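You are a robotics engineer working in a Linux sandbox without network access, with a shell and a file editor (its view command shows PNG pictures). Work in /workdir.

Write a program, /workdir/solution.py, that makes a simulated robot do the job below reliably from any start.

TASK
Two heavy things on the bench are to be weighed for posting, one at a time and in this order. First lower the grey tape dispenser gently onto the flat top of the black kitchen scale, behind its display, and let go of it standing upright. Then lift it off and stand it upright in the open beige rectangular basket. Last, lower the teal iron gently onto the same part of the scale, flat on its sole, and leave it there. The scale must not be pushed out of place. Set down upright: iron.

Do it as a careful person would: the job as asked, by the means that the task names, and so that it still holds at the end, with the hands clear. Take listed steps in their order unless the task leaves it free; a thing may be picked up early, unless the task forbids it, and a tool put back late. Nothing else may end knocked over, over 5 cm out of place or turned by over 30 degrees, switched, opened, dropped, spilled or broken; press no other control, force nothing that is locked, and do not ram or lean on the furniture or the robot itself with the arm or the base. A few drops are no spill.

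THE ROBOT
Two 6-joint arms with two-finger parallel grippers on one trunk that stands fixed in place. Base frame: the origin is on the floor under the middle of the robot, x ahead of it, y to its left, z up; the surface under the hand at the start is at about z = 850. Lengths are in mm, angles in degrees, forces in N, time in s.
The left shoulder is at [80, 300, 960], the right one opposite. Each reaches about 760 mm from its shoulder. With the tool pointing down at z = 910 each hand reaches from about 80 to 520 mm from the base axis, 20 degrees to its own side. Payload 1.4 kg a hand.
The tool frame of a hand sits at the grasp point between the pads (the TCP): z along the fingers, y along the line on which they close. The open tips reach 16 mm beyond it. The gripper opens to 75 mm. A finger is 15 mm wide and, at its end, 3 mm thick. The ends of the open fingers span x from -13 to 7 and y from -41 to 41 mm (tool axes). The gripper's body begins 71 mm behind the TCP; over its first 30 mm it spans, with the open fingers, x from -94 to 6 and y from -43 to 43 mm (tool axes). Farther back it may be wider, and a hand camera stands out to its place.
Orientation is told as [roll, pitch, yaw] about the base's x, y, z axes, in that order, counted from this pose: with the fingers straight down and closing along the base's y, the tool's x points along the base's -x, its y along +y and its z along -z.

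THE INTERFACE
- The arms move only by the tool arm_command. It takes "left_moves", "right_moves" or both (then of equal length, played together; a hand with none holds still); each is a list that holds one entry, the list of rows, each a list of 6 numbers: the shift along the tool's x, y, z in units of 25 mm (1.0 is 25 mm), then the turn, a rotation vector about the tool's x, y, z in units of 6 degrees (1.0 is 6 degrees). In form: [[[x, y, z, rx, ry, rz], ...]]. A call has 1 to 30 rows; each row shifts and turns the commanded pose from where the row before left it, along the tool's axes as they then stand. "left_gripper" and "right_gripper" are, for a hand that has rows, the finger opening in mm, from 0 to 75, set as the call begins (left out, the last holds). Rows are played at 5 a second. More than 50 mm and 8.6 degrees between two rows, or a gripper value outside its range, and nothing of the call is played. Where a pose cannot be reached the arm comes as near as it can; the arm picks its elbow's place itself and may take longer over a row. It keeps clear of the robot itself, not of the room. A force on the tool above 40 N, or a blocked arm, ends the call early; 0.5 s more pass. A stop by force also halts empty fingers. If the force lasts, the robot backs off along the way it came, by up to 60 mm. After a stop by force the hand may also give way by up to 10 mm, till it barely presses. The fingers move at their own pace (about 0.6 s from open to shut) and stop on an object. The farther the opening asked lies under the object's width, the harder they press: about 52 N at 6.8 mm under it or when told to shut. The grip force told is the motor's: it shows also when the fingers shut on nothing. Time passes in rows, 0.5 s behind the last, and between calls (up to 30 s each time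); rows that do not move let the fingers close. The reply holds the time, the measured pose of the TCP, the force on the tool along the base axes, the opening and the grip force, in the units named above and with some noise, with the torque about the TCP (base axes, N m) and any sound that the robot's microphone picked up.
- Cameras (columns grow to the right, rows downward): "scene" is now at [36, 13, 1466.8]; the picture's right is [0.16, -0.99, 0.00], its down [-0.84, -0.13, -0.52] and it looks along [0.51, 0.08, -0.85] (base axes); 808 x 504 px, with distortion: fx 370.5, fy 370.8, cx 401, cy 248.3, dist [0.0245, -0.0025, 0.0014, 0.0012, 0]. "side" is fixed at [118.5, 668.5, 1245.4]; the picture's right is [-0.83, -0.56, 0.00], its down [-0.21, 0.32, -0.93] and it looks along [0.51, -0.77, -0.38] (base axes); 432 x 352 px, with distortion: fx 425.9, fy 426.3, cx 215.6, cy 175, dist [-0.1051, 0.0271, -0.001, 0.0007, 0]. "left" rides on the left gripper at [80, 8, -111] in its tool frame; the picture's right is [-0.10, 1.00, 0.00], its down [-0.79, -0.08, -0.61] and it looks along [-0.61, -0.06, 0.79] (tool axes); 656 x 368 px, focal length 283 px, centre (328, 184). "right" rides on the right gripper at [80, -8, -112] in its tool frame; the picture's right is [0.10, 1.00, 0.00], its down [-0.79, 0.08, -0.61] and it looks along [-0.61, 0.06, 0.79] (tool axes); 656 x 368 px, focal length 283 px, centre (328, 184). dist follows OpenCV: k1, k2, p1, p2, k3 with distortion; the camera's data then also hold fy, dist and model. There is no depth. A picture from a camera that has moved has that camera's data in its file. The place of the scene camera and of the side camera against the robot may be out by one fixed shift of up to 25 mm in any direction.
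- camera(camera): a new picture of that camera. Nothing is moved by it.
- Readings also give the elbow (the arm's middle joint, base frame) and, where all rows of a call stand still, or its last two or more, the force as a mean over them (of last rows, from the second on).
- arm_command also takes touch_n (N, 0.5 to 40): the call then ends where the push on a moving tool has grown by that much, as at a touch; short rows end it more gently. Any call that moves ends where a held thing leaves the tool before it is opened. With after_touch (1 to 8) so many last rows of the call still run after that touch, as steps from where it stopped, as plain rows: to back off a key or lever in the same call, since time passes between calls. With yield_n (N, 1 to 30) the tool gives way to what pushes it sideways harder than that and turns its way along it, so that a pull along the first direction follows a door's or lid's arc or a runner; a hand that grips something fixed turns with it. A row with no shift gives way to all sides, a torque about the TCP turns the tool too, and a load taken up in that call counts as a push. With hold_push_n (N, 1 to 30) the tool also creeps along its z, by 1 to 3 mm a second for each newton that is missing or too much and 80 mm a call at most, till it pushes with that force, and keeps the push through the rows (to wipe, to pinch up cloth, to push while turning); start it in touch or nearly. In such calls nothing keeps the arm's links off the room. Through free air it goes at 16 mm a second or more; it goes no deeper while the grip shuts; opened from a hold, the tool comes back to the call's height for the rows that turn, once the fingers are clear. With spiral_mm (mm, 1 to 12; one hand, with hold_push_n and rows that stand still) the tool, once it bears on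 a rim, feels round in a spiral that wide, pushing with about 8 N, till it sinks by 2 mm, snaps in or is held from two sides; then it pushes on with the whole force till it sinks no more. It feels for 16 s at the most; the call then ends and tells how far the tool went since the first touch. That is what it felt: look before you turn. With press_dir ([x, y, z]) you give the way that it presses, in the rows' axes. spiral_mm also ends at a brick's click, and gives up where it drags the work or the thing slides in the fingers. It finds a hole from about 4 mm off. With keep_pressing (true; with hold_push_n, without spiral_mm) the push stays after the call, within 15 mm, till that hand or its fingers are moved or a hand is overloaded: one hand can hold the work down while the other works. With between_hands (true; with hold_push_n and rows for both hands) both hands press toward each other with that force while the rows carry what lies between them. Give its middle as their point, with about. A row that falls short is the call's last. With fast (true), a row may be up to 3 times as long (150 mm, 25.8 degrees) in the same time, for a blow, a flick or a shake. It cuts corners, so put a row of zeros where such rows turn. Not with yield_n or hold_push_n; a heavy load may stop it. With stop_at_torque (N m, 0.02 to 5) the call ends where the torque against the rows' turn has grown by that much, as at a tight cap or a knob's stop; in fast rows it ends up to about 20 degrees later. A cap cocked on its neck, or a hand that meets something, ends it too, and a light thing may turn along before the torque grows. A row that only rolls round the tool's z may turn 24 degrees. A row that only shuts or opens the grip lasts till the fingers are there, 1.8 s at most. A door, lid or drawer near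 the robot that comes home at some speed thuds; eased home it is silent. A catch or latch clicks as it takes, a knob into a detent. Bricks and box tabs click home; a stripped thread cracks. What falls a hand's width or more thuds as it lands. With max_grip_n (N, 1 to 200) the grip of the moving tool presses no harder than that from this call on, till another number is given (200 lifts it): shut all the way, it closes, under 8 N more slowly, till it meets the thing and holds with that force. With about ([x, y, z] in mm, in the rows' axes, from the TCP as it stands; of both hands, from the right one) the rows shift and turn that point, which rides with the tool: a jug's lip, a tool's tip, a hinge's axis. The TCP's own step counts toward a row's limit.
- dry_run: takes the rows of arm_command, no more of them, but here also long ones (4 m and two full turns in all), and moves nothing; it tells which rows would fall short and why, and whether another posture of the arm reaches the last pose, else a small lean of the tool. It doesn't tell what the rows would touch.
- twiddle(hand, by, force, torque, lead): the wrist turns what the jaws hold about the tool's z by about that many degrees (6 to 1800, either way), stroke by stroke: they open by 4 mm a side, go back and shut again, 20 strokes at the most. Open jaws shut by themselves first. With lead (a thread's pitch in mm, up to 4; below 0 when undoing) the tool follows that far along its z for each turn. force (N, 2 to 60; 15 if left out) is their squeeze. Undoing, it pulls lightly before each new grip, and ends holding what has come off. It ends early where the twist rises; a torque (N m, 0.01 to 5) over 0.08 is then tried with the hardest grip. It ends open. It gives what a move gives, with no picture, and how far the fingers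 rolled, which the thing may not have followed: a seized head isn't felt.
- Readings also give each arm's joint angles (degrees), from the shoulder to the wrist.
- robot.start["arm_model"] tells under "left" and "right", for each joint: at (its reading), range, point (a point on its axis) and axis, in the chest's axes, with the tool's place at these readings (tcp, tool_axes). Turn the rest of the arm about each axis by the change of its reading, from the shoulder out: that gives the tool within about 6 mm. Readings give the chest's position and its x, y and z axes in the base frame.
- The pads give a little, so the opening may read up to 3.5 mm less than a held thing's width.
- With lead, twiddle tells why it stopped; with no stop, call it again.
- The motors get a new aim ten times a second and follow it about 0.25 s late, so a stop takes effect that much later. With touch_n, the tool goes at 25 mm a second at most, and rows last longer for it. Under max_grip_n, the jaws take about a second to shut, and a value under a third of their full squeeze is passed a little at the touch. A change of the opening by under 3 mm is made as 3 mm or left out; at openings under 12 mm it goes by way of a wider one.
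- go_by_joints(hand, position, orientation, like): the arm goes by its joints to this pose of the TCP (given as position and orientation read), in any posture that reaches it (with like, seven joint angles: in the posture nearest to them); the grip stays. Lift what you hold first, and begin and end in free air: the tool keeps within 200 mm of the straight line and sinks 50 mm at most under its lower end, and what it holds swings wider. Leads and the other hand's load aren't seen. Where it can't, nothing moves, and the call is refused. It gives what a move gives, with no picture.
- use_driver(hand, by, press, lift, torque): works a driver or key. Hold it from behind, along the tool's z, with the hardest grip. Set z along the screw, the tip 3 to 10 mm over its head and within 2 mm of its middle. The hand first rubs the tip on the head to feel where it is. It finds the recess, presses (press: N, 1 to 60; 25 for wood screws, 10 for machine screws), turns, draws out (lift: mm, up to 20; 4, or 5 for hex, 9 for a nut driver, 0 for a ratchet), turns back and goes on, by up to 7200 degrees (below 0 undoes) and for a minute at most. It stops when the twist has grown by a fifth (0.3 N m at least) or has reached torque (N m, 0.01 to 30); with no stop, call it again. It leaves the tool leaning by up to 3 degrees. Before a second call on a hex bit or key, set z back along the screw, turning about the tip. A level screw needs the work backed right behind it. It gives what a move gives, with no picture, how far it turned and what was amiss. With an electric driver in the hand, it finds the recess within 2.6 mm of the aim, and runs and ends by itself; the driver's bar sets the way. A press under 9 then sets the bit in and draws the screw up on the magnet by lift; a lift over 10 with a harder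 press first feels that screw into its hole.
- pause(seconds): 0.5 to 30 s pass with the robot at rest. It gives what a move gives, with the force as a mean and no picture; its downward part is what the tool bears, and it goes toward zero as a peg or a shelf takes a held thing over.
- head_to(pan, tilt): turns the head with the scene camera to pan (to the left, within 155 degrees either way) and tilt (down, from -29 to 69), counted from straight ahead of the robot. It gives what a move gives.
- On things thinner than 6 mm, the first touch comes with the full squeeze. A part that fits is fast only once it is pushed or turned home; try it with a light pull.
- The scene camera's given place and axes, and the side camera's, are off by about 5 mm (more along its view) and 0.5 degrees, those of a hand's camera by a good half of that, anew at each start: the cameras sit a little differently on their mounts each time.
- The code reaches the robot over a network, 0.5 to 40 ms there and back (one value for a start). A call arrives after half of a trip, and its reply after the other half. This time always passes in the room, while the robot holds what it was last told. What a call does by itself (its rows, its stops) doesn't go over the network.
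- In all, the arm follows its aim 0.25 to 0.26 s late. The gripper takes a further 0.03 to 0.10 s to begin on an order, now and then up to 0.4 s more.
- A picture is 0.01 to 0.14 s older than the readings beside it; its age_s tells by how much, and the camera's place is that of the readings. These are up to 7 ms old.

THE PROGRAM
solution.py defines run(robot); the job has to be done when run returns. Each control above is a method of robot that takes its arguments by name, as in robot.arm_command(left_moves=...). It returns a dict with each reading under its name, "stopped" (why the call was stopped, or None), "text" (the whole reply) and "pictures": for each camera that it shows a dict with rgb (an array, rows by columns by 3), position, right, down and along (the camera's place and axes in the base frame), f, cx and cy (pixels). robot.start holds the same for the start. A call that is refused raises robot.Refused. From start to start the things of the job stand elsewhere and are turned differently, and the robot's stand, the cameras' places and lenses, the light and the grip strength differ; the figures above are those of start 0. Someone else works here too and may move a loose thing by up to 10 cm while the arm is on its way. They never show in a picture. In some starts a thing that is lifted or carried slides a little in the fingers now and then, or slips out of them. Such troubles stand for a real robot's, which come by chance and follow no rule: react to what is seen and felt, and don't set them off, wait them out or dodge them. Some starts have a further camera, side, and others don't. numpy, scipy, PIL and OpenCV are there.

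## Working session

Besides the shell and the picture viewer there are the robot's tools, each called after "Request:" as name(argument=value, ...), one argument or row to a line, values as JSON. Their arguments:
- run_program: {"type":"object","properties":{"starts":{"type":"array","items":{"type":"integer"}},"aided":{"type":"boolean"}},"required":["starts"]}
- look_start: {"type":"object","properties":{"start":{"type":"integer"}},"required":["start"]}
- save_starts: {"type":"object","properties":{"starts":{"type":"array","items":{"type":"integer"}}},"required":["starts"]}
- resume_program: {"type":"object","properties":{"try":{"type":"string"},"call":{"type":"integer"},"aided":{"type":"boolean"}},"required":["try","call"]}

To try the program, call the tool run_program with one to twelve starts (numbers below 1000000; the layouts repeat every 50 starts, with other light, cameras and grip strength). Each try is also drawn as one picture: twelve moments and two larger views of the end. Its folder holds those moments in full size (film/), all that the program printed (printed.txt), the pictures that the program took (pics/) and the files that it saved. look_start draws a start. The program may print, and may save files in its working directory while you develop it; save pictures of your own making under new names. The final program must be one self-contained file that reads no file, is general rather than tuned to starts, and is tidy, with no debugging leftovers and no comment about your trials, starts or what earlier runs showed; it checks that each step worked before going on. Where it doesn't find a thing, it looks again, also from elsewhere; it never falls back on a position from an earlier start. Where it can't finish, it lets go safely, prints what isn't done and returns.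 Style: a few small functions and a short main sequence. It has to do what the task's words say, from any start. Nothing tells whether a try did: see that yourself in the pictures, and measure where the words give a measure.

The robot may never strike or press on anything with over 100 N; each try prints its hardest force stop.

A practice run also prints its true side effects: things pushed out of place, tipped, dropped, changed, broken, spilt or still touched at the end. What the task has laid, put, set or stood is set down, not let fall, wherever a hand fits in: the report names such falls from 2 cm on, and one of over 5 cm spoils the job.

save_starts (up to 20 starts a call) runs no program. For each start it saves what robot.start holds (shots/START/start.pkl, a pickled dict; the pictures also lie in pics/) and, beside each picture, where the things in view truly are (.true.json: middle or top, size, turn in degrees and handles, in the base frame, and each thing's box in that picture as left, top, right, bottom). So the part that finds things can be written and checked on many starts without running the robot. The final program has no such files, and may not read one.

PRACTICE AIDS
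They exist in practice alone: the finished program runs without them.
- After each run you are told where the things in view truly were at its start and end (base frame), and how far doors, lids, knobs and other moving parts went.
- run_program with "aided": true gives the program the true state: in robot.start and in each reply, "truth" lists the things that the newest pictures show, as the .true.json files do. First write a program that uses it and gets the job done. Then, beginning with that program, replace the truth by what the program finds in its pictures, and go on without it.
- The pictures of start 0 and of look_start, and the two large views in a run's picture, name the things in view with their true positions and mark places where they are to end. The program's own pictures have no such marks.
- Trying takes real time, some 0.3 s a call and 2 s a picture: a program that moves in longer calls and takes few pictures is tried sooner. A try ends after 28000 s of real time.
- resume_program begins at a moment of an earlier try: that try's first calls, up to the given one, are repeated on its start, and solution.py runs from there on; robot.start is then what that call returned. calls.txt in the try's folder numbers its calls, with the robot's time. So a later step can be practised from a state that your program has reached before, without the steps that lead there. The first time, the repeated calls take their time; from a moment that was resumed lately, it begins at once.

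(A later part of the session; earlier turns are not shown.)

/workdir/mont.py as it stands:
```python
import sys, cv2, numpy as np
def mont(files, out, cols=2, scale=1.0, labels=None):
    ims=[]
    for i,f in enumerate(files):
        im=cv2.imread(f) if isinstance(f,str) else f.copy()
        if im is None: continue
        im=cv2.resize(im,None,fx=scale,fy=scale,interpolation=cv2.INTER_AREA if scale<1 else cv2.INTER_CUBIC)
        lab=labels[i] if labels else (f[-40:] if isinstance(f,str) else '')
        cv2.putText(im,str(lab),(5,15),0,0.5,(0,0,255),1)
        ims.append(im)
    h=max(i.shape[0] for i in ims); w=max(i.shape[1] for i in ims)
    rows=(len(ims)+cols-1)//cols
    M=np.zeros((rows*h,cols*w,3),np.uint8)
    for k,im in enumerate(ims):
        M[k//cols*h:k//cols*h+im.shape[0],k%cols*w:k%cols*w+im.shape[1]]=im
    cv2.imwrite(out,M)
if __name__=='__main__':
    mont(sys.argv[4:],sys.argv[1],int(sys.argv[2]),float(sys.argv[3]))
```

View /workdir/tmp/m.png

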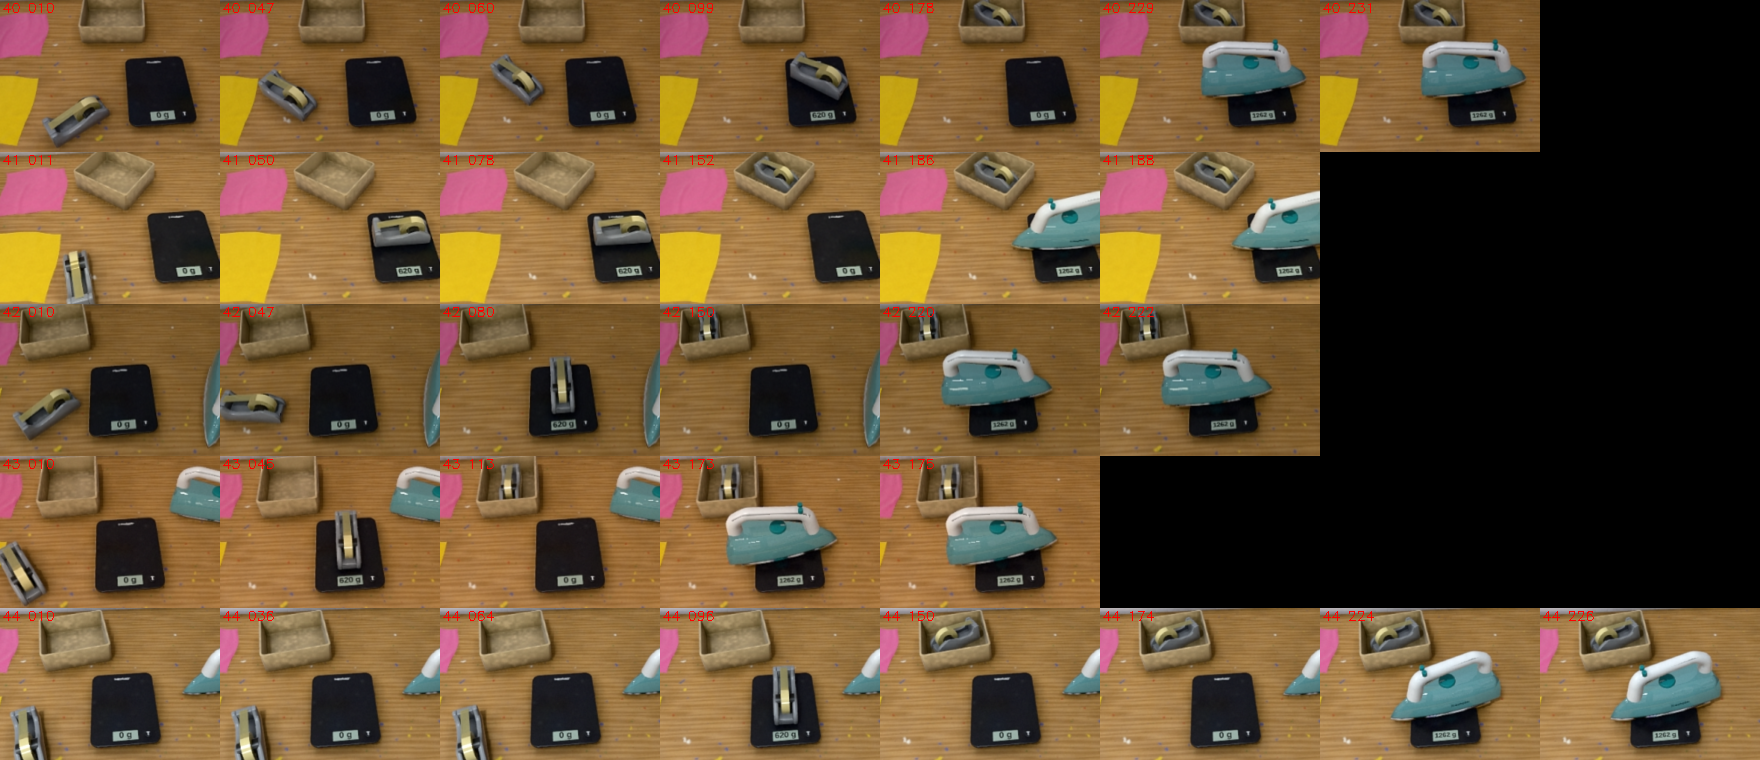

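View /workdir/tmp/m2.png

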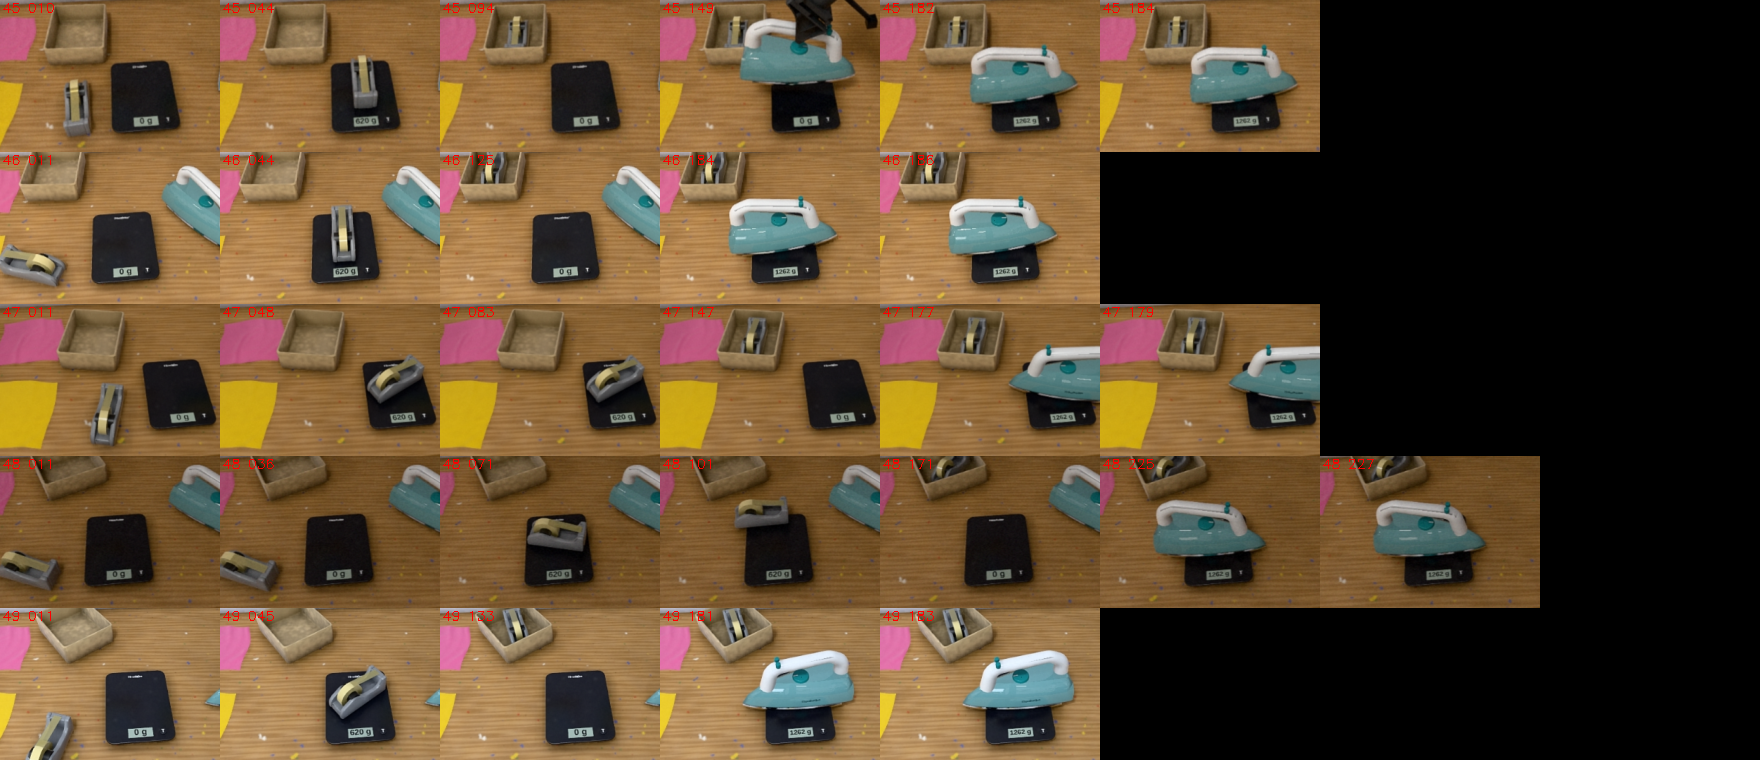

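Request:
run_program(
  starts=[731200,52801,904452,318704,66005,477356,120907,859158,243609,590023],
)

```text
start 731200: the program ran to its end; ended at 279 s after 184 calls; force stops 0; side effects: none; picture: runs/056_start731200/film.png
truly, at the start (base frame, mm): tape dispenser middle [423.0, 173.0, 886.0], turned 81.0 degrees; kitchen scale pan top [528.0, -50.0, 868.0], turned -90.0 degrees; scrap basket top [715.0, 171.0, 856.0], turned -174.0 degrees; iron middle [642.0, -385.0, 926.0], turned 78.0 degrees; felt square middle [492.0, 388.0, 851.0], its own corners [[400.0, 498.0, 851.0], [381.0, 302.0, 851.0], [578.0, 282.0, 852.0], [598.0, 478.0, 851.0]], 100% lying open; kitchen scale tare button middle [424.0, -105.0, 869.0], slid to -0.0 (shut 0.0, open 2.0); iron heat dial middle [645.0, -370.0, 929.0], turned to 0.0 degrees (shut 0.0, open 270.0); kitchen scale middle [510.0, -50.0, 859.0], turned -90.0 degrees; scrap basket middle [715.0, 171.0, 885.0], turned -174.0 degrees; linen square middle [765.0, 386.0, 851.0], its own corners [[656.0, 483.0, 852.0], [665.0, 288.0, 851.0], [862.0, 296.0, 853.0], [853.0, 490.0, 853.0]], 100% lying open; tailors chalk drawer middle [586.0, -3.0, 688.0], slid to 0.0 (shut 0.0, open 382.0); drum carder crank middle [596.0, 670.0, 996.0], turned to 0.0 degrees (shut 0.0, open 360.0); foil board middle [220.0, -700.0, 852.0], turned -180.0 degrees
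truly, at the end (base frame, mm): tape dispenser middle [716.0, 171.0, 892.0], turned -175.0 degrees; kitchen scale pan top [528.0, -50.0, 868.0], turned -90.0 degrees; iron middle [529.0, -42.0, 944.0], turned 96.0 degrees; foil board middle [220.0, -700.0, 852.0], turned -180.0 degrees; embossing mill crank middle [100.0, -783.0, 1001.0], turned to 0.0 degrees (shut 0.0, open 1080.0); felt square middle [492.0, 388.0, 851.0], its own corners [[400.0, 498.0, 851.0], [381.0, 302.0, 851.0], [578.0, 282.0, 852.0], [598.0, 478.0, 851.0]], 100% lying open; drum carder crank middle [596.0, 670.0, 996.0], turned to 0.0 degrees (shut 0.0, open 360.0); foil board middle [-20.0, -700.0, 852.0], turned -180.0 degrees; embossing mill bed middle [200.0, -900.0, 885.0], slid to 0.0 (shut 0.0, open 200.0); embossing mill pattern roll middle [100.0, -900.0, 916.0], turned to 0.0 degrees (shut 0.0, open 360.0)
truly, parts that move: kitchen scale tare button slides from 0 (shut) to 2 (open) mm: -0 at the start, -0 to -0 on the way, -0 at the end; iron heat dial turns from 0 (shut) to 270 (open) degrees: 0 at the start, 0 to 0 on the way, 0 at the end; tailors chalk drawer slides from 0 (shut) to 382 (open) mm: 0 at the start, 0 to 0 on the way, 0 at the end; drum carder crank turns from 0 (shut) to 360 (open) degrees: 0 at the start, 0 to 0 on the way, 0 at the end; embossing mill crank turns from 0 (shut) to 1080 (open) degrees: 0 at the start, 0 to 0 on the way, 0 at the end; embossing mill bed slides from 0 (shut) to 200 (open) mm: 0 at the start, 0 to 0 on the way, 0 at the end; drum carder drum turns from 0 (shut) to 360 (open) degrees: 0 at the start, 0 to 0 on the way, 0 at the end; embossing mill pattern roll turns from 0 (shut) to 360 (open) degrees: 0 at the start, 0 to 0 on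 the way, 0 at the end
Trouble: the dispenser is not where it was.

start 52801: the program ran to its end; ended at 261 s after 186 calls; force stops 0; side effects: none; picture: runs/056_start52801/film.png
truly, at the start (base frame, mm): tape dispenser middle [400.0, 183.0, 886.0], turned -159.0 degrees; kitchen scale pan top [528.0, -50.0, 868.0], turned -90.0 degrees; scrap basket top [794.0, 89.0, 856.0], turned 15.0 degrees; iron middle [475.0, -314.0, 926.0], turned 153.0 degrees; felt square middle [492.0, 388.0, 851.0], its own corners [[400.0, 498.0, 851.0], [381.0, 302.0, 851.0], [578.0, 282.0, 852.0], [598.0, 478.0, 851.0]], 100% lying open; iron heat dial middle [462.0, -307.0, 929.0], turned to 0.0 degrees (shut 0.0, open 270.0); kitchen scale tare button middle [424.0, -105.0, 869.0], slid to -0.0 (shut 0.0, open 2.0); foil board middle [220.0, -700.0, 852.0], turned -180.0 degrees; kitchen scale middle [510.0, -50.0, 859.0], turned -90.0 degrees; linen square middle [765.0, 386.0, 851.0], its own corners [[656.0, 483.0, 852.0], [665.0, 288.0, 851.0], [862.0, 296.0, 853.0], [853.0, 490.0, 853.0]], 100% lying open; tailors chalk drawer middle [586.0, -3.0, 688.0], slid to 0.0 (shut 0.0, open 382.0); drum carder crank middle [596.0, 670.0, 996.0], turned to 0.0 degrees (shut 0.0, open 360.0)
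truly, at the end (base frame, mm): tape dispenser middle [785.0, 100.0, 892.0], turned 165.0 degrees; iron middle [515.0, -61.0, 944.0], turned -99.0 degrees; foil board middle [220.0, -700.0, 852.0], turned -180.0 degrees; embossing mill crank middle [100.0, -783.0, 1001.0], turned to 0.0 degrees (shut 0.0, open 1080.0); felt square middle [492.0, 388.0, 851.0], its own corners [[400.0, 498.0, 851.0], [381.0, 302.0, 851.0], [578.0, 282.0, 852.0], [598.0, 478.0, 851.0]], 100% lying open; drum carder crank middle [596.0, 670.0, 996.0], turned to 0.0 degrees (shut 0.0, open 360.0); foil board middle [-20.0, -700.0, 852.0], turned -180.0 degrees; embossing mill bed middle [200.0, -900.0, 885.0], slid to 0.0 (shut 0.0, open 200.0); embossing mill pattern roll middle [100.0, -900.0, 916.0], turned to 0.0 degrees (shut 0.0, open 360.0)
truly, parts that move: iron heat dial turns from 0 (shut) to 270 (open) degrees: 0 at the start, 0 to 0 on the way, 0 at the end; kitchen scale tare button slides from 0 (shut) to 2 (open) mm: -0 at the start, -0 to -0 on the way, -0 at the end; tailors chalk drawer slides from 0 (shut) to 382 (open) mm: 0 at the start, 0 to 0 on the way, 0 at the end; drum carder crank turns from 0 (shut) to 360 (open) degrees: 0 at the start, 0 to 0 on the way, 0 at the end; embossing mill crank turns from 0 (shut) to 1080 (open) degrees: 0 at the start, 0 to 0 on the way, 0 at the end; embossing mill bed slides from 0 (shut) to 200 (open) mm: 0 at the start, 0 to 0 on the way, 0 at the end; big beads drawer slides from 0 (shut) to 382 (open) mm: 0 at the start, 0 to 0 on the way, 0 at the end; embossing mill pattern roll turns from 0 (shut) to 360 (open) degrees: 0 at the start, 0 to 0 on the way, 0 at the end

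start 904452: the program ran to its end; ended at 257 s after 173 calls; force stops 0; side effects: none; picture: runs/056_start904452/film.png
truly, at the start (base frame, mm): tape dispenser middle [388.0, 248.0, 886.0], turned -46.0 degrees; kitchen scale pan top [478.0, 0.0, 868.0], turned -90.0 degrees; scrap basket top [717.0, 173.0, 856.0], turned -102.0 degrees; iron middle [640.0, -273.0, 926.0], turned -54.0 degrees; felt square middle [442.0, 438.0, 851.0], its own corners [[350.0, 548.0, 851.0], [331.0, 352.0, 851.0], [528.0, 332.0, 852.0], [548.0, 528.0, 851.0]], 100% lying open; kitchen scale tare button middle [374.0, -55.0, 869.0], slid to -0.0 (shut 0.0, open 2.0); iron heat dial middle [649.0, -285.0, 929.0], turned to 0.0 degrees (shut 0.0, open 270.0); drum carder crank middle [546.0, 720.0, 996.0], turned to 0.0 degrees (shut 0.0, open 360.0); kitchen scale middle [460.0, 0.0, 859.0], turned -90.0 degrees; drum carder drum middle [650.0, 720.0, 960.0], turned to 0.0 degrees (shut 0.0, open 360.0); wool feed board middle [470.0, 920.0, 862.0], turned -90.0 degrees; linen square middle [715.0, 436.0, 851.0], its own corners [[606.0, 533.0, 852.0], [615.0, 338.0, 851.0], [812.0, 346.0, 853.0], [803.0, 540.0, 853.0]], 100% lying open; foil board middle [170.0, -650.0, 852.0], turned -180.0 degrees; tailors chalk drawer middle [536.0, 47.0, 688.0], slid to 0.0 (shut 0.0, open 382.0)
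truly, at the end (base frame, mm): tape dispenser middle [713.0, 162.0, 892.0], turned 167.0 degrees; kitchen scale pan top [478.0, 0.0, 868.0], turned -90.0 degrees; scrap basket top [717.0, 173.0, 856.0], turned -102.0 degrees; iron middle [479.0, 4.0, 944.0], turned 69.0 degrees; foil board middle [170.0, -650.0, 852.0], turned -180.0 degrees; felt square middle [442.0, 438.0, 851.0], its own corners [[350.0, 548.0, 851.0], [331.0, 352.0, 851.0], [528.0, 332.0, 852.0], [548.0, 528.0, 851.0]], 100% lying open; drum carder crank middle [546.0, 720.0, 996.0], turned to 0.0 degrees (shut 0.0, open 360.0); embossing mill bed middle [150.0, -850.0, 885.0], slid to 0.0 (shut 0.0, open 200.0); foil board middle [-70.0, -650.0, 852.0], turned -180.0 degrees; embossing mill pattern roll middle [50.0, -850.0, 916.0], turned to 0.0 degrees (shut 0.0, open 360.0)
truly, parts that move: kitchen scale tare button slides from 0 (shut) to 2 (open) mm: -0 at the start, -0 to -0 on the way, -0 at the end; iron heat dial turns from 0 (shut) to 270 (open) degrees: 0 at the start, 0 to 0 on the way, 0 at the end; drum carder crank turns from 0 (shut) to 360 (open) degrees: 0 at the start, 0 to 0 on the way, 0 at the end; drum carder drum turns from 0 (shut) to 360 (open) degrees: 0 at the start, 0 to 0 on the way, 0 at the end; tailors chalk drawer slides from 0 (shut) to 382 (open) mm: 0 at the start, 0 to 0 on the way, 0 at the end; embossing mill bed slides from 0 (shut) to 200 (open) mm: 0 at the start, 0 to 0 on the way, 0 at the end; embossing mill pattern roll turns from 0 (shut) to 360 (open) degrees: 0 at the start, 0 to 0 on the way, 0 at the end; big beads drawer slides from 0 (shut) to 382 (open) mm: 0 at the start, 0 to 0 on the way, 0 at the end

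start 318704: the program ran to its end; ended at 237 s after 160 calls; force stops 0; side effects: none; picture: runs/056_start318704/film.png
truly, at the start (base frame, mm): tape dispenser middle [373.0, 195.0, 886.0], turned -132.0 degrees; kitchen scale pan top [478.0, -50.0, 868.0], turned -90.0 degrees; scrap basket top [717.0, 124.0, 856.0], turned -148.0 degrees; iron middle [564.0, -334.0, 926.0], turned 75.0 degrees; felt square middle [442.0, 388.0, 851.0], its own corners [[350.0, 498.0, 851.0], [331.0, 302.0, 851.0], [528.0, 282.0, 852.0], [548.0, 478.0, 851.0]], 100% lying open; iron heat dial middle [568.0, -320.0, 929.0], turned to 0.0 degrees (shut 0.0, open 270.0); kitchen scale tare button middle [374.0, -105.0, 869.0], slid to -0.0 (shut 0.0, open 2.0); kitchen scale middle [460.0, -50.0, 859.0], turned -90.0 degrees; tailors chalk drawer middle [536.0, -3.0, 688.0], slid to 0.0 (shut 0.0, open 382.0); linen square middle [715.0, 386.0, 851.0], its own corners [[606.0, 483.0, 852.0], [615.0, 288.0, 851.0], [812.0, 296.0, 853.0], [803.0, 490.0, 853.0]], 100% lying open; scrap basket middle [717.0, 124.0, 885.0], turned -148.0 degrees
truly, at the end (base frame, mm): tape dispenser middle [723.0, 118.0, 892.0], turned -173.0 degrees; iron middle [479.0, -47.0, 944.0], turned 99.0 degrees; foil board middle [170.0, -700.0, 852.0], turned -180.0 degrees; felt square middle [442.0, 388.0, 851.0], its own corners [[350.0, 498.0, 851.0], [331.0, 302.0, 851.0], [528.0, 282.0, 852.0], [548.0, 478.0, 851.0]], 100% lying open; embossing mill crank middle [50.0, -783.0, 1001.0], turned to 0.0 degrees (shut 0.0, open 1080.0); drum carder crank middle [546.0, 670.0, 996.0], turned to 0.0 degrees (shut 0.0, open 360.0); foil board middle [-70.0, -700.0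, 852.0], turned -180.0 degrees; embossing mill bed middle [150.0, -900.0, 885.0], slid to 0.0 (shut 0.0, open 200.0); drum carder drum middle [650.0, 670.0, 960.0], turned to 0.0 degrees (shut 0.0, open 360.0)
truly, parts that move: iron heat dial turns from 0 (shut) to 270 (open) degrees: 0 at the start, 0 to 0 on the way, 0 at the end; kitchen scale tare button slides from 0 (shut) to 2 (open) mm: -0 at the start, -0 to -0 on the way, -0 at the end; tailors chalk drawer slides from 0 (shut) to 382 (open) mm: 0 at the start, 0 to 0 on the way, 0 at the end; drum carder crank turns from 0 (shut) to 360 (open) degrees: 0 at the start, 0 to 0 on the way, 0 at the end; drum carder drum turns from 0 (shut) to 360 (open) degrees: 0 at the start, 0 to 0 on the way, 0 at the end; embossing mill crank turns from 0 (shut) to 1080 (open) degrees: 0 at the start, 0 to 0 on the way, 0 at the end; embossing mill bed slides from 0 (shut) to 200 (open) mm: 0 at the start, 0 to 0 on the way, 0 at the end; big beads drawer slides from 0 (shut) to 382 (open) mm: 0 at the start, 0 to 0 on the way, 0 at the end

start 66005: the program ran to its end; ended at 350 s after 209 calls; force stops 0; side effects: none; picture: runs/056_start66005/film.png
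truly, at the start (base frame, mm): tape dispenser middle [360.0, 115.0, 886.0], turned 84.0 degrees; kitchen scale pan top [478.0, -100.0, 868.0], turned -90.0 degrees; scrap basket top [675.0, 92.0, 856.0], turned -88.0 degrees; iron middle [593.0, -438.0, 926.0], turned -14.0 degrees; felt square middle [442.0, 338.0, 851.0], its own corners [[350.0, 448.0, 851.0], [331.0, 252.0, 851.0], [528.0, 232.0, 852.0], [548.0, 428.0, 851.0]], 100% lying open; kitchen scale tare button middle [374.0, -155.0, 869.0], slid to -0.0 (shut 0.0, open 2.0); kitchen scale middle [460.0, -100.0, 859.0], turned -90.0 degrees; iron heat dial middle [608.0, -442.0, 929.0], turned to 0.0 degrees (shut 0.0, open 270.0); linen square middle [715.0, 336.0, 851.0], its own corners [[606.0, 433.0, 852.0], [615.0, 238.0, 851.0], [812.0, 246.0, 853.0], [803.0, 440.0, 853.0]], 100% lying open; tailors chalk drawer middle [536.0, -53.0, 688.0], slid to 0.0 (shut 0.0, open 382.0); scrap basket middle [675.0, 92.0, 885.0], turned -88.0 degrees; drum carder drum middle [650.0, 620.0, 960.0], turned to 0.0 degrees (shut 0.0, open 360.0)
truly, at the end (base frame, mm): tape dispenser middle [677.0, 96.0, 892.0], turned 116.0 degrees; kitchen scale pan top [478.0, -100.0, 868.0], turned -90.0 degrees; scrap basket top [675.0, 92.0, 856.0], turned -88.0 degrees; iron middle [479.0, -112.0, 944.0], turned 86.0 degrees; drum carder crank middle [546.0, 620.0, 996.0], turned to 0.0 degrees (shut 0.0, open 360.0); foil board middle [170.0, -750.0, 852.0], turned -180.0 degrees; felt square middle [442.0, 338.0, 851.0], its own corners [[350.0, 448.0, 851.0], [331.0, 252.0, 851.0], [528.0, 232.0, 852.0], [548.0, 428.0, 851.0]], 100% lying open; kitchen scale tare button middle [374.0, -155.0, 869.0], slid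 to -0.0 (shut 0.0, open 2.0); wool feed board middle [470.0, 820.0, 862.0], turned -90.0 degrees; drum carder drum middle [650.0, 620.0, 960.0], turned to 0.0 degrees (shut 0.0, open 360.0)
truly, parts that move: kitchen scale tare button slides from 0 (shut) to 2 (open) mm: -0 at the start, -0 to -0 on the way, -0 at the end; iron heat dial turns from 0 (shut) to 270 (open) degrees: 0 at the start, 0 to 0 on the way, 0 at the end; tailors chalk drawer slides from 0 (shut) to 382 (open) mm: 0 at the start, 0 to 0 on the way, 0 at the end; drum carder drum turns from 0 (shut) to 360 (open) degrees: 0 at the start, 0 to 0 on the way, 0 at the end; drum carder crank turns from 0 (shut) to 360 (open) degrees: 0 at the start, 0 to 0 on the way, 0 at the end; embossing mill crank turns from 0 (shut) to 1080 (open) degrees: 0 at the start, 0 to 0 on the way, 0 at the end; big beads drawer slides from 0 (shut) to 382 (open) mm: 0 at the start, 0 to 0 on the way, 0 at the end
Trouble: the held thing left the tool.
Trouble: the dispenser is not in the hand.
Trouble: the held thing left the tool.
Trouble: the iron is not in the hand.

start 477356: the program ran to its end; ended at 354 s after 208 calls; force stops 0; side effects: none; picture: runs/056_start477356/film.png
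truly, at the start (base frame, mm): tape dispenser middle [383.0, 255.0, 886.0], turned 136.0 degrees; kitchen scale pan top [478.0, 0.0, 868.0], turned -90.0 degrees; iron middle [620.0, -230.0, 926.0], turned 2.0 degrees; felt square middle [442.0, 438.0, 851.0], its own corners [[350.0, 548.0, 851.0], [331.0, 352.0, 851.0], [528.0, 332.0, 852.0], [548.0, 528.0, 851.0]], 100% lying open; kitchen scale tare button middle [374.0, -55.0, 869.0], slid to -0.0 (shut 0.0, open 2.0); iron heat dial middle [635.0, -230.0, 929.0], turned to 0.0 degrees (shut 0.0, open 270.0); linen square middle [715.0, 436.0, 851.0], its own corners [[606.0, 533.0, 852.0], [615.0, 338.0, 851.0], [812.0, 346.0, 853.0], [803.0, 540.0, 853.0]], 100% lying open; scrap basket middle [769.0, 171.0, 885.0], turned 105.0 degrees; kitchen scale middle [460.0, 0.0, 859.0], turned -90.0 degrees; tailors chalk drawer middle [536.0, 47.0, 688.0], slid to 0.0 (shut 0.0, open 382.0); foil board middle [170.0, -650.0, 852.0], turned -180.0 degrees; drum carder crank middle [546.0, 720.0, 996.0], turned to 0.0 degrees (shut 0.0, open 360.0); big beads drawer middle [536.0, 47.0, 510.0], slid to 0.0 (shut 0.0, open 382.0)
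truly, at the end (base frame, mm): tape dispenser middle [771.0, 176.0, 892.0], turned 141.0 degrees; kitchen scale pan top [478.0, 0.0, 868.0], turned -90.0 degrees; scrap basket top [769.0, 171.0, 856.0], turned 104.0 degrees; iron middle [479.0, 8.0, 944.0], turned 79.0 degrees; foil board middle [170.0, -650.0, 852.0], turned -180.0 degrees; felt square middle [442.0, 438.0, 851.0], its own corners [[350.0, 548.0, 851.0], [331.0, 352.0, 851.0], [528.0, 332.0, 852.0], [548.0, 528.0, 851.0]], 100% lying open; drum carder crank middle [546.0, 720.0, 996.0], turned to 0.0 degrees (shut 0.0, open 360.0); embossing mill bed middle [150.0, -850.0, 885.0], slid to 0.0 (shut 0.0, open 200.0); embossing mill pattern roll middle [50.0, -850.0, 916.0], turned to 0.0 degrees (shut 0.0, open 360.0)
truly, parts that move: kitchen scale tare button slides from 0 (shut) to 2 (open) mm: -0 at the start, -0 to -0 on the way, -0 at the end; iron heat dial turns from 0 (shut) to 270 (open) degrees: 0 at the start, 0 to 0 on the way, 0 at the end; tailors chalk drawer slides from 0 (shut) to 382 (open) mm: 0 at the start, 0 to 0 on the way, 0 at the end; drum carder crank turns from 0 (shut) to 360 (open) degrees: 0 at the start, 0 to 0 on the way, 0 at the end; big beads drawer slides from 0 (shut) to 382 (open) mm: 0 at the start, 0 to 0 on the way, 0 at the end; embossing mill bed slides from 0 (shut) to 200 (open) mm: 0 at the start, 0 to 0 on the way, 0 at the end; embossing mill pattern roll turns from 0 (shut) to 360 (open) degrees: 0 at the start, 0 to 0 on the way, 0 at the end; drum carder drum turns from 0 (shut) to 360 (open) degrees: 0 at the start, 0 to 0 on the way, 0 at the end
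Trouble: the iron is not where it was.
Trouble: the iron is not where it was.
Trouble: the iron is not where it was.
Trouble: the iron is not where it was.

start 120907: the program ran to its end; ended at 237 s after 150 calls; force stops 0; side effects: none; picture: runs/056_start120907/film.png
truly, at the start (base frame, mm): tape dispenser middle [368.0, 162.0, 886.0], turned 1.0 degrees; kitchen scale pan top [478.0, 0.0, 868.0], turned -90.0 degrees; scrap basket top [758.0, 173.0, 856.0], turned -135.0 degrees; iron middle [363.0, -259.0, 926.0], turned -75.0 degrees; iron heat dial middle [367.0, -273.0, 929.0], turned to 0.0 degrees (shut 0.0, open 270.0); felt square middle [442.0, 438.0, 851.0], its own corners [[350.0, 548.0, 851.0], [331.0, 352.0, 851.0], [528.0, 332.0, 852.0], [548.0, 528.0, 851.0]], 100% lying open; kitchen scale tare button middle [374.0, -55.0, 869.0], slid to -0.0 (shut 0.0, open 2.0); kitchen scale middle [460.0, 0.0, 859.0], turned -90.0 degrees; linen square middle [715.0, 436.0, 851.0], its own corners [[606.0, 533.0, 852.0], [615.0, 338.0, 851.0], [812.0, 346.0, 853.0], [803.0, 540.0, 853.0]], 100% lying open; tailors chalk drawer middle [536.0, 47.0, 688.0], slid to 0.0 (shut 0.0, open 382.0); scrap basket middle [758.0, 173.0, 885.0], turned -135.0 degrees
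truly, at the end (base frame, mm): tape dispenser middle [755.0, 160.0, 892.0], turned -166.0 degrees; kitchen scale pan top [478.0, 0.0, 868.0], turned -90.0 degrees; iron middle [490.0, 7.0, 944.0], turned -76.0 degrees; foil board middle [170.0, -650.0, 852.0], turned -180.0 degrees; felt square middle [442.0, 438.0, 851.0], its own corners [[350.0, 548.0, 851.0], [331.0, 352.0, 851.0], [528.0, 332.0, 852.0], [548.0, 528.0, 851.0]], 100% lying open; drum carder crank middle [546.0, 720.0, 996.0], turned to 0.0 degrees (shut 0.0, open 360.0); embossing mill bed middle [150.0, -850.0, 885.0], slid to 0.0 (shut 0.0, open 200.0); embossing mill pattern roll middle [50.0, -850.0, 916.0], turned to 0.0 degrees (shut 0.0, open 360.0)
truly, parts that move: iron heat dial turns from 0 (shut) to 270 (open) degrees: 0 at the start, 0 to 0 on the way, 0 at the end; kitchen scale tare button slides from 0 (shut) to 2 (open) mm: -0 at the start, -0 to -0 on the way, -0 at the end; tailors chalk drawer slides from 0 (shut) to 382 (open) mm: 0 at the start, 0 to 0 on the way, 0 at the end; drum carder crank turns from 0 (shut) to 360 (open) degrees: 0 at the start, 0 to 0 on the way, 0 at the end; big beads drawer slides from 0 (shut) to 382 (open) mm: 0 at the start, 0 to 0 on the way, 0 at the end; embossing mill crank turns from 0 (shut) to 1080 (open) degrees: 0 at the start, 0 to 0 on the way, 0 at the end; embossing mill bed slides from 0 (shut) to 200 (open) mm: 0 at the start, 0 to 0 on the way, 0 at the end; embossing mill pattern roll turns from 0 (shut) to 360 (open) degrees: 0 at the start, 0 to 0 on the way, 0 at the end

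start 859158: the program ran to its end; ended at 244 s after 151 calls; force stops 0; side effects: none; picture: runs/056_start859158/film.png
truly, at the start (base frame, mm): tape dispenser middle [435.0, 243.0, 886.0], turned 132.0 degrees; kitchen scale pan top [478.0, 0.0, 868.0], turned -90.0 degrees; scrap basket top [710.0, 120.0, 856.0], turned 113.0 degrees; iron middle [542.0, -292.0, 926.0], turned 146.0 degrees; felt square middle [442.0, 438.0, 851.0], its own corners [[350.0, 548.0, 851.0], [331.0, 352.0, 851.0], [528.0, 332.0, 852.0], [548.0, 528.0, 851.0]], 100% lying open; iron heat dial middle [530.0, -284.0, 929.0], turned to 0.0 degrees (shut 0.0, open 270.0); kitchen scale tare button middle [374.0, -55.0, 869.0], slid to -0.0 (shut 0.0, open 2.0); kitchen scale middle [460.0, 0.0, 859.0], turned -90.0 degrees; tailors chalk drawer middle [536.0, 47.0, 688.0], slid to 0.0 (shut 0.0, open 382.0); linen square middle [715.0, 436.0, 851.0], its own corners [[606.0, 533.0, 852.0], [615.0, 338.0, 851.0], [812.0, 346.0, 853.0], [803.0, 540.0, 853.0]], 100% lying open; scrap basket middle [710.0, 120.0, 885.0], turned 113.0 degrees
truly, at the end (base frame, mm): tape dispenser middle [728.0, 126.0, 892.0], turned 131.0 degrees; kitchen scale pan top [478.0, 0.0, 868.0], turned -90.0 degrees; scrap basket top [710.0, 120.0, 856.0], turned 113.0 degrees; iron middle [471.0, -15.0, 944.0], turned -94.0 degrees; foil board middle [170.0, -650.0, 852.0], turned -180.0 degrees; felt square middle [442.0, 438.0, 851.0], its own corners [[350.0, 548.0, 851.0], [331.0, 352.0, 851.0], [528.0, 332.0, 852.0], [548.0, 528.0, 851.0]], 100% lying open; embossing mill bed middle [150.0, -850.0, 885.0], slid to 0.0 (shut 0.0, open 200.0); embossing mill pattern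 roll middle [50.0, -850.0, 916.0], turned to 0.0 degrees (shut 0.0, open 360.0)
truly, parts that move: iron heat dial turns from 0 (shut) to 270 (open) degrees: 0 at the start, 0 to 0 on the way, 0 at the end; kitchen scale tare button slides from 0 (shut) to 2 (open) mm: -0 at the start, -0 to -0 on the way, -0 at the end; tailors chalk drawer slides from 0 (shut) to 382 (open) mm: 0 at the start, 0 to 0 on the way, 0 at the end; embossing mill bed slides from 0 (shut) to 200 (open) mm: 0 at the start, 0 to 0 on the way, 0 at the end; big beads drawer slides from 0 (shut) to 382 (open) mm: 0 at the start, 0 to 0 on the way, 0 at the end; drum carder drum turns from 0 (shut) to 360 (open) degrees: 0 at the start, 0 to 0 on the way, 0 at the end; embossing mill crank turns from 0 (shut) to 1080 (open) degrees: 0 at the start, 0 to 0 on the way, 0 at the end; embossing mill pattern roll turns from 0 (shut) to 360 (open) degrees: 0 at the start, 0 to 0 on the way, 0 at the end

start 243609: the program ran to its end; ended at 290 s after 169 calls; force stops 0; side effects: none; picture: runs/056_start243609/film.png
truly, at the start (base frame, mm): tape dispenser middle [376.0, 120.0, 886.0], turned 73.0 degrees; kitchen scale pan top [478.0, -100.0, 868.0], turned -90.0 degrees; scrap basket top [727.0, 112.0, 856.0], turned 166.0 degrees; iron middle [469.0, -377.0, 926.0], turned -93.0 degrees; felt square middle [442.0, 338.0, 851.0], its own corners [[350.0, 448.0, 851.0], [331.0, 252.0, 851.0], [528.0, 232.0, 852.0], [548.0, 428.0, 851.0]], 100% lying open; kitchen scale tare button middle [374.0, -155.0, 869.0], slid to -0.0 (shut 0.0, open 2.0); iron heat dial middle [468.0, -392.0, 929.0], turned to 0.0 degrees (shut 0.0, open 270.0); kitchen scale middle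 [460.0, -100.0, 859.0], turned -90.0 degrees; linen square middle [715.0, 336.0, 851.0], its own corners [[606.0, 433.0, 852.0], [615.0, 238.0, 851.0], [812.0, 246.0, 853.0], [803.0, 440.0, 853.0]], 100% lying open; drum carder crank middle [546.0, 620.0, 996.0], turned to 0.0 degrees (shut 0.0, open 360.0); scrap basket middle [727.0, 112.0, 885.0], turned 166.0 degrees; tailors chalk drawer middle [536.0, -53.0, 688.0], slid to 0.0 (shut 0.0, open 382.0); drum carder drum middle [650.0, 620.0, 960.0], turned to 0.0 degrees (shut 0.0, open 360.0)
truly, at the end (base frame, mm): tape dispenser middle [738.0, 104.0, 892.0], turned 166.0 degrees; kitchen scale pan top [478.0, -100.0, 868.0], turned -90.0 degrees; scrap basket top [728.0, 112.0, 856.0], turned 166.0 degrees; iron middle [484.0, -100.0, 944.0], turned -87.0 degrees; drum carder crank middle [546.0, 620.0, 996.0], turned to 0.0 degrees (shut 0.0, open 360.0); felt square middle [442.0, 338.0, 851.0], its own corners [[350.0, 448.0, 851.0], [331.0, 252.0, 851.0], [528.0, 232.0, 852.0], [548.0, 428.0, 851.0]], 100% lying open; foil board middle [170.0, -750.0, 852.0], turned -180.0 degrees; drum carder drum middle [650.0, 620.0, 960.0], turned to 0.0 degrees (shut 0.0, open 360.0); kitchen scale tare button middle [374.0, -155.0, 869.0], slid to -0.0 (shut 0.0, open 2.0); wool feed board middle [470.0, 820.0, 862.0], turned -90.0 degrees
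truly, parts that move: kitchen scale tare button slides from 0 (shut) to 2 (open) mm: -0 at the start, -0 to -0 on the way, -0 at the end; iron heat dial turns from 0 (shut) to 270 (open) degrees: 0 at the start, 0 to 0 on the way, 0 at the end; drum carder crank turns from 0 (shut) to 360 (open) degrees: 0 at the start, 0 to 0 on the way, 0 at the end; tailors chalk drawer slides from 0 (shut) to 382 (open) mm: 0 at the start, 0 to 0 on the way, 0 at the end; drum carder drum turns from 0 (shut) to 360 (open) degrees: 0 at the start, 0 to 0 on the way, 0 at the end; embossing mill crank turns from 0 (shut) to 1080 (open) degrees: 0 at the start, 0 to 0 on the way, 0 at the end; big beads drawer slides from 0 (shut) to 382 (open) mm: 0 at the start, 0 to 0 on the way, 0 at the end
Trouble: stopped in row 9 (left hand): the arm was blocked; the commanded pose is now the measured one.
Trouble: the iron is not where it was.

start 590023: the program ran to its end; ended at 422 s after 264 calls; force stops 0; side effects: none; picture: runs/056_start590023/film.png
truly, at the start (base frame, mm): tape dispenser middle [478.0, 198.0, 886.0], turned -73.0 degrees; kitchen scale pan top [528.0, -50.0, 868.0], turned -90.0 degrees; scrap basket top [818.0, 117.0, 856.0], turned 66.0 degrees; iron middle [454.0, -388.0, 926.0], turned 170.0 degrees; iron heat dial middle [439.0, -385.0, 929.0], turned to 0.0 degrees (shut 0.0, open 270.0); felt square middle [492.0, 388.0, 851.0], its own corners [[400.0, 498.0, 851.0], [381.0, 302.0, 851.0], [578.0, 282.0, 852.0], [598.0, 478.0, 851.0]], 100% lying open; kitchen scale tare button middle [424.0, -105.0, 869.0], slid to -0.0 (shut 0.0, open 2.0); kitchen scale middle [510.0, -50.0, 859.0], turned -90.0 degrees; tailors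 chalk drawer middle [586.0, -3.0, 688.0], slid to 0.0 (shut 0.0, open 382.0)
truly, at the end (base frame, mm): tape dispenser middle [784.0, 110.0, 892.0], turned 156.0 degrees; kitchen scale pan top [528.0, -50.0, 868.0], turned -90.0 degrees; iron middle [525.0, -63.0, 944.0], turned -95.0 degrees; foil board middle [220.0, -700.0, 852.0], turned -180.0 degrees; embossing mill crank middle [100.0, -783.0, 1001.0], turned to 0.0 degrees (shut 0.0, open 1080.0); felt square middle [493.0, 388.0, 851.0], its own corners [[400.0, 498.0, 851.0], [382.0, 302.0, 851.0], [580.0, 283.0, 852.0], [598.0, 479.0, 851.0]], 100% lying open; embossing mill bed middle [200.0, -900.0, 885.0], slid to 0.0 (shut 0.0, open 200.0); embossing mill pattern roll middle [100.0, -900.0, 916.0], turned to 0.0 degrees (shut 0.0, open 360.0)
truly, parts that move: iron heat dial turns from 0 (shut) to 270 (open) degrees: 0 at the start, 0 to 0 on the way, 0 at the end; kitchen scale tare button slides from 0 (shut) to 2 (open) mm: -0 at the start, -0 to -0 on the way, -0 at the end; tailors chalk drawer slides from 0 (shut) to 382 (open) mm: 0 at the start, 0 to 0 on the way, 0 at the end; embossing mill crank turns from 0 (shut) to 1080 (open) degrees: 0 at the start, 0 to 0 on the way, 0 at the end; embossing mill bed slides from 0 (shut) to 200 (open) mm: 0 at the start, 0 to 0 on the way, 0 at the end; embossing mill pattern roll turns from 0 (shut) to 360 (open) degrees: 0 at the start, 0 to 0 on the way, 0 at the end; drum carder drum turns from 0 (shut) to 360 (open) degrees: 0 at the start, 0 to 0 on the way, 0 at the end; big beads drawer slides from 0 (shut) to 382 (open) mm: 0 at the start, 0 to 0 on the way, 0 at the end
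Trouble: the held thing left the tool.
Trouble: the dispenser is not in the hand.
Trouble: the held thing left the tool.
Trouble: the iron is not in the hand.
```

```bash
cd /workdir && ls runs/056_start477356/pics | grep png | tr '\n' ' '; python mont.py tmp/m.png 4 0.55 $(ls runs/056_start477356/pics/*.png | awk -F/ '{n=$NF+0; if(n>=100) print}' | head -16)
```

```text
000_left.png 000_right.png 000_scene.png 000_side.png 010_scene.png 013_left.png 015_left.png 019_left.png 023_left.png 026_left.png 043_scene.png 046_left.png 048_left.png 051_left.png 053_left.png 059_left.png 069_left.png 087_left.png 128_scene.png 130_right.png 133_right.png 141_scene.png 143_right.png 146_right.png 154_scene.png 156_right.png 159_right.png 167_scene.png 169_right.png 172_right.png 179_scene.png 181_right.png 183_right.png 189_right.png 198_right.png 218_right.png 238_scene.png 240_scene.png 
```

View /workdir/tmp/m.png

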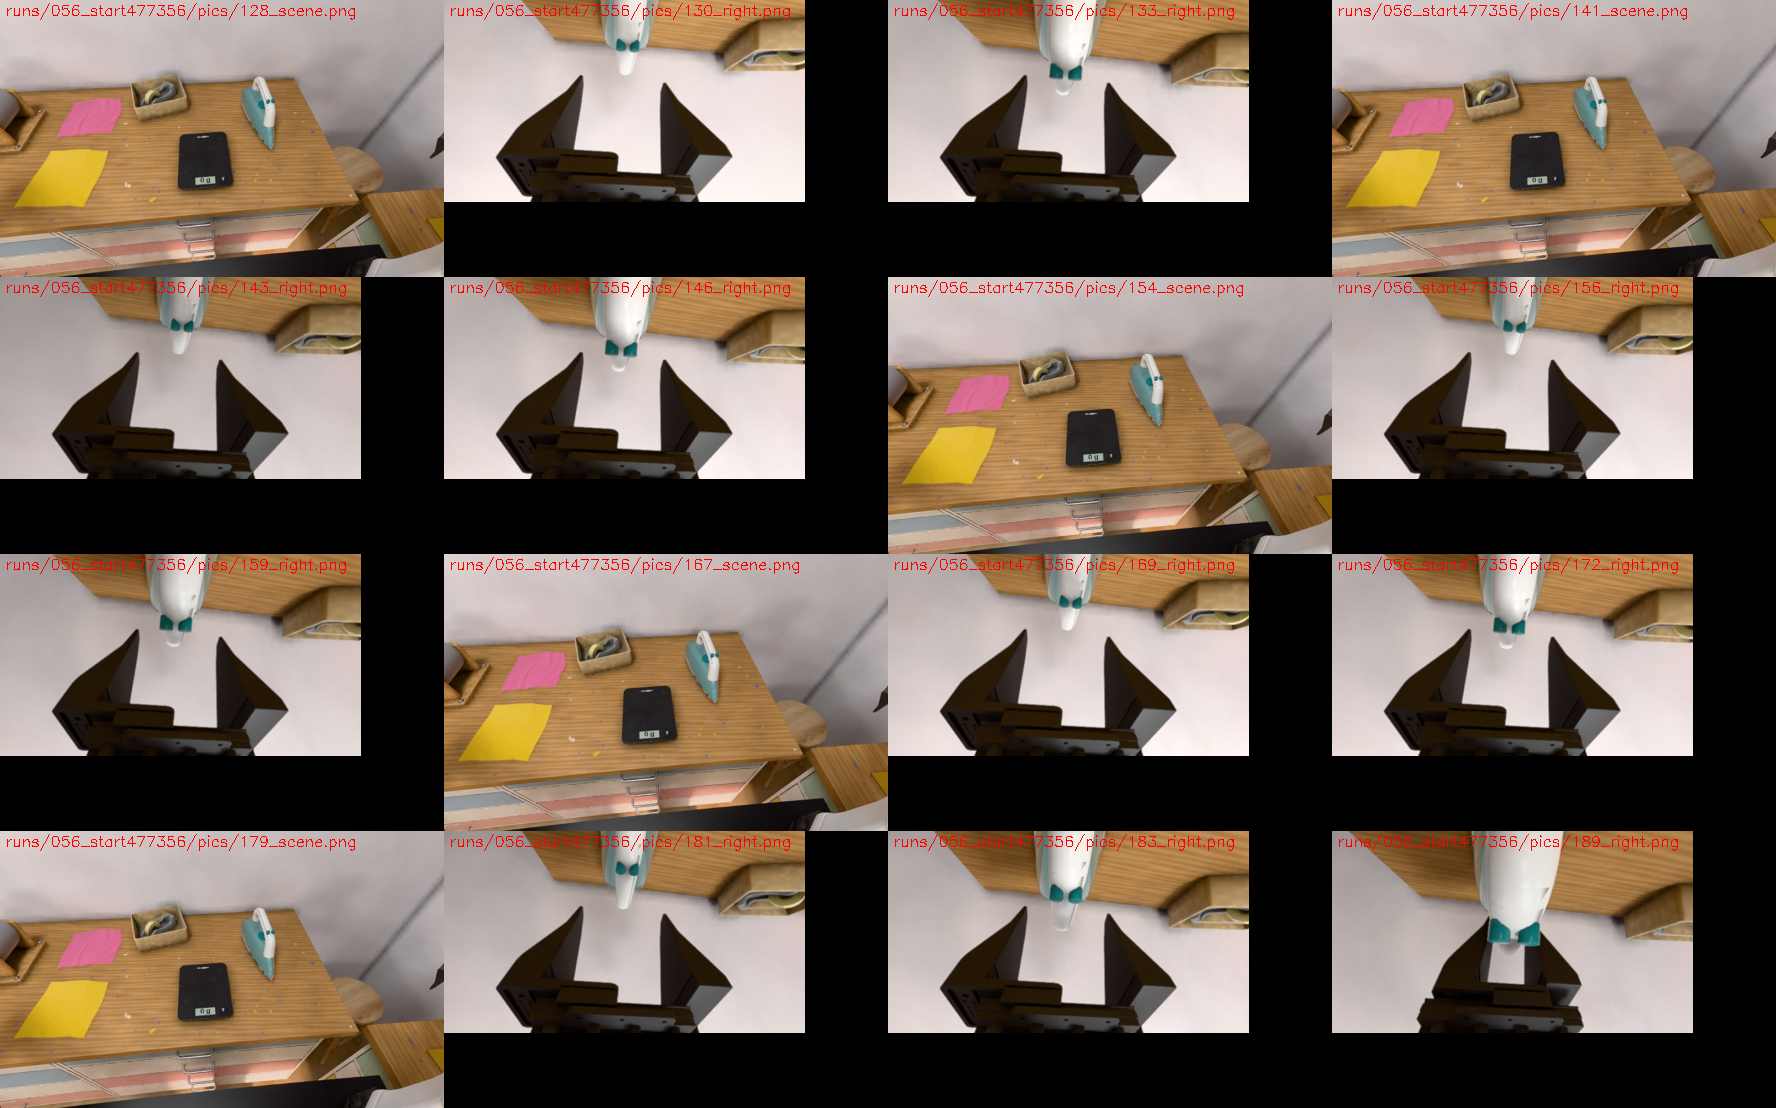

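Request:
save_starts(
  starts=[477356],
)

```text
shots/477356: start.pkl, pics/000_scene.true.json, pics/000_right.true.json, pics/000_left.true.json, pics/000_side.true.json
```

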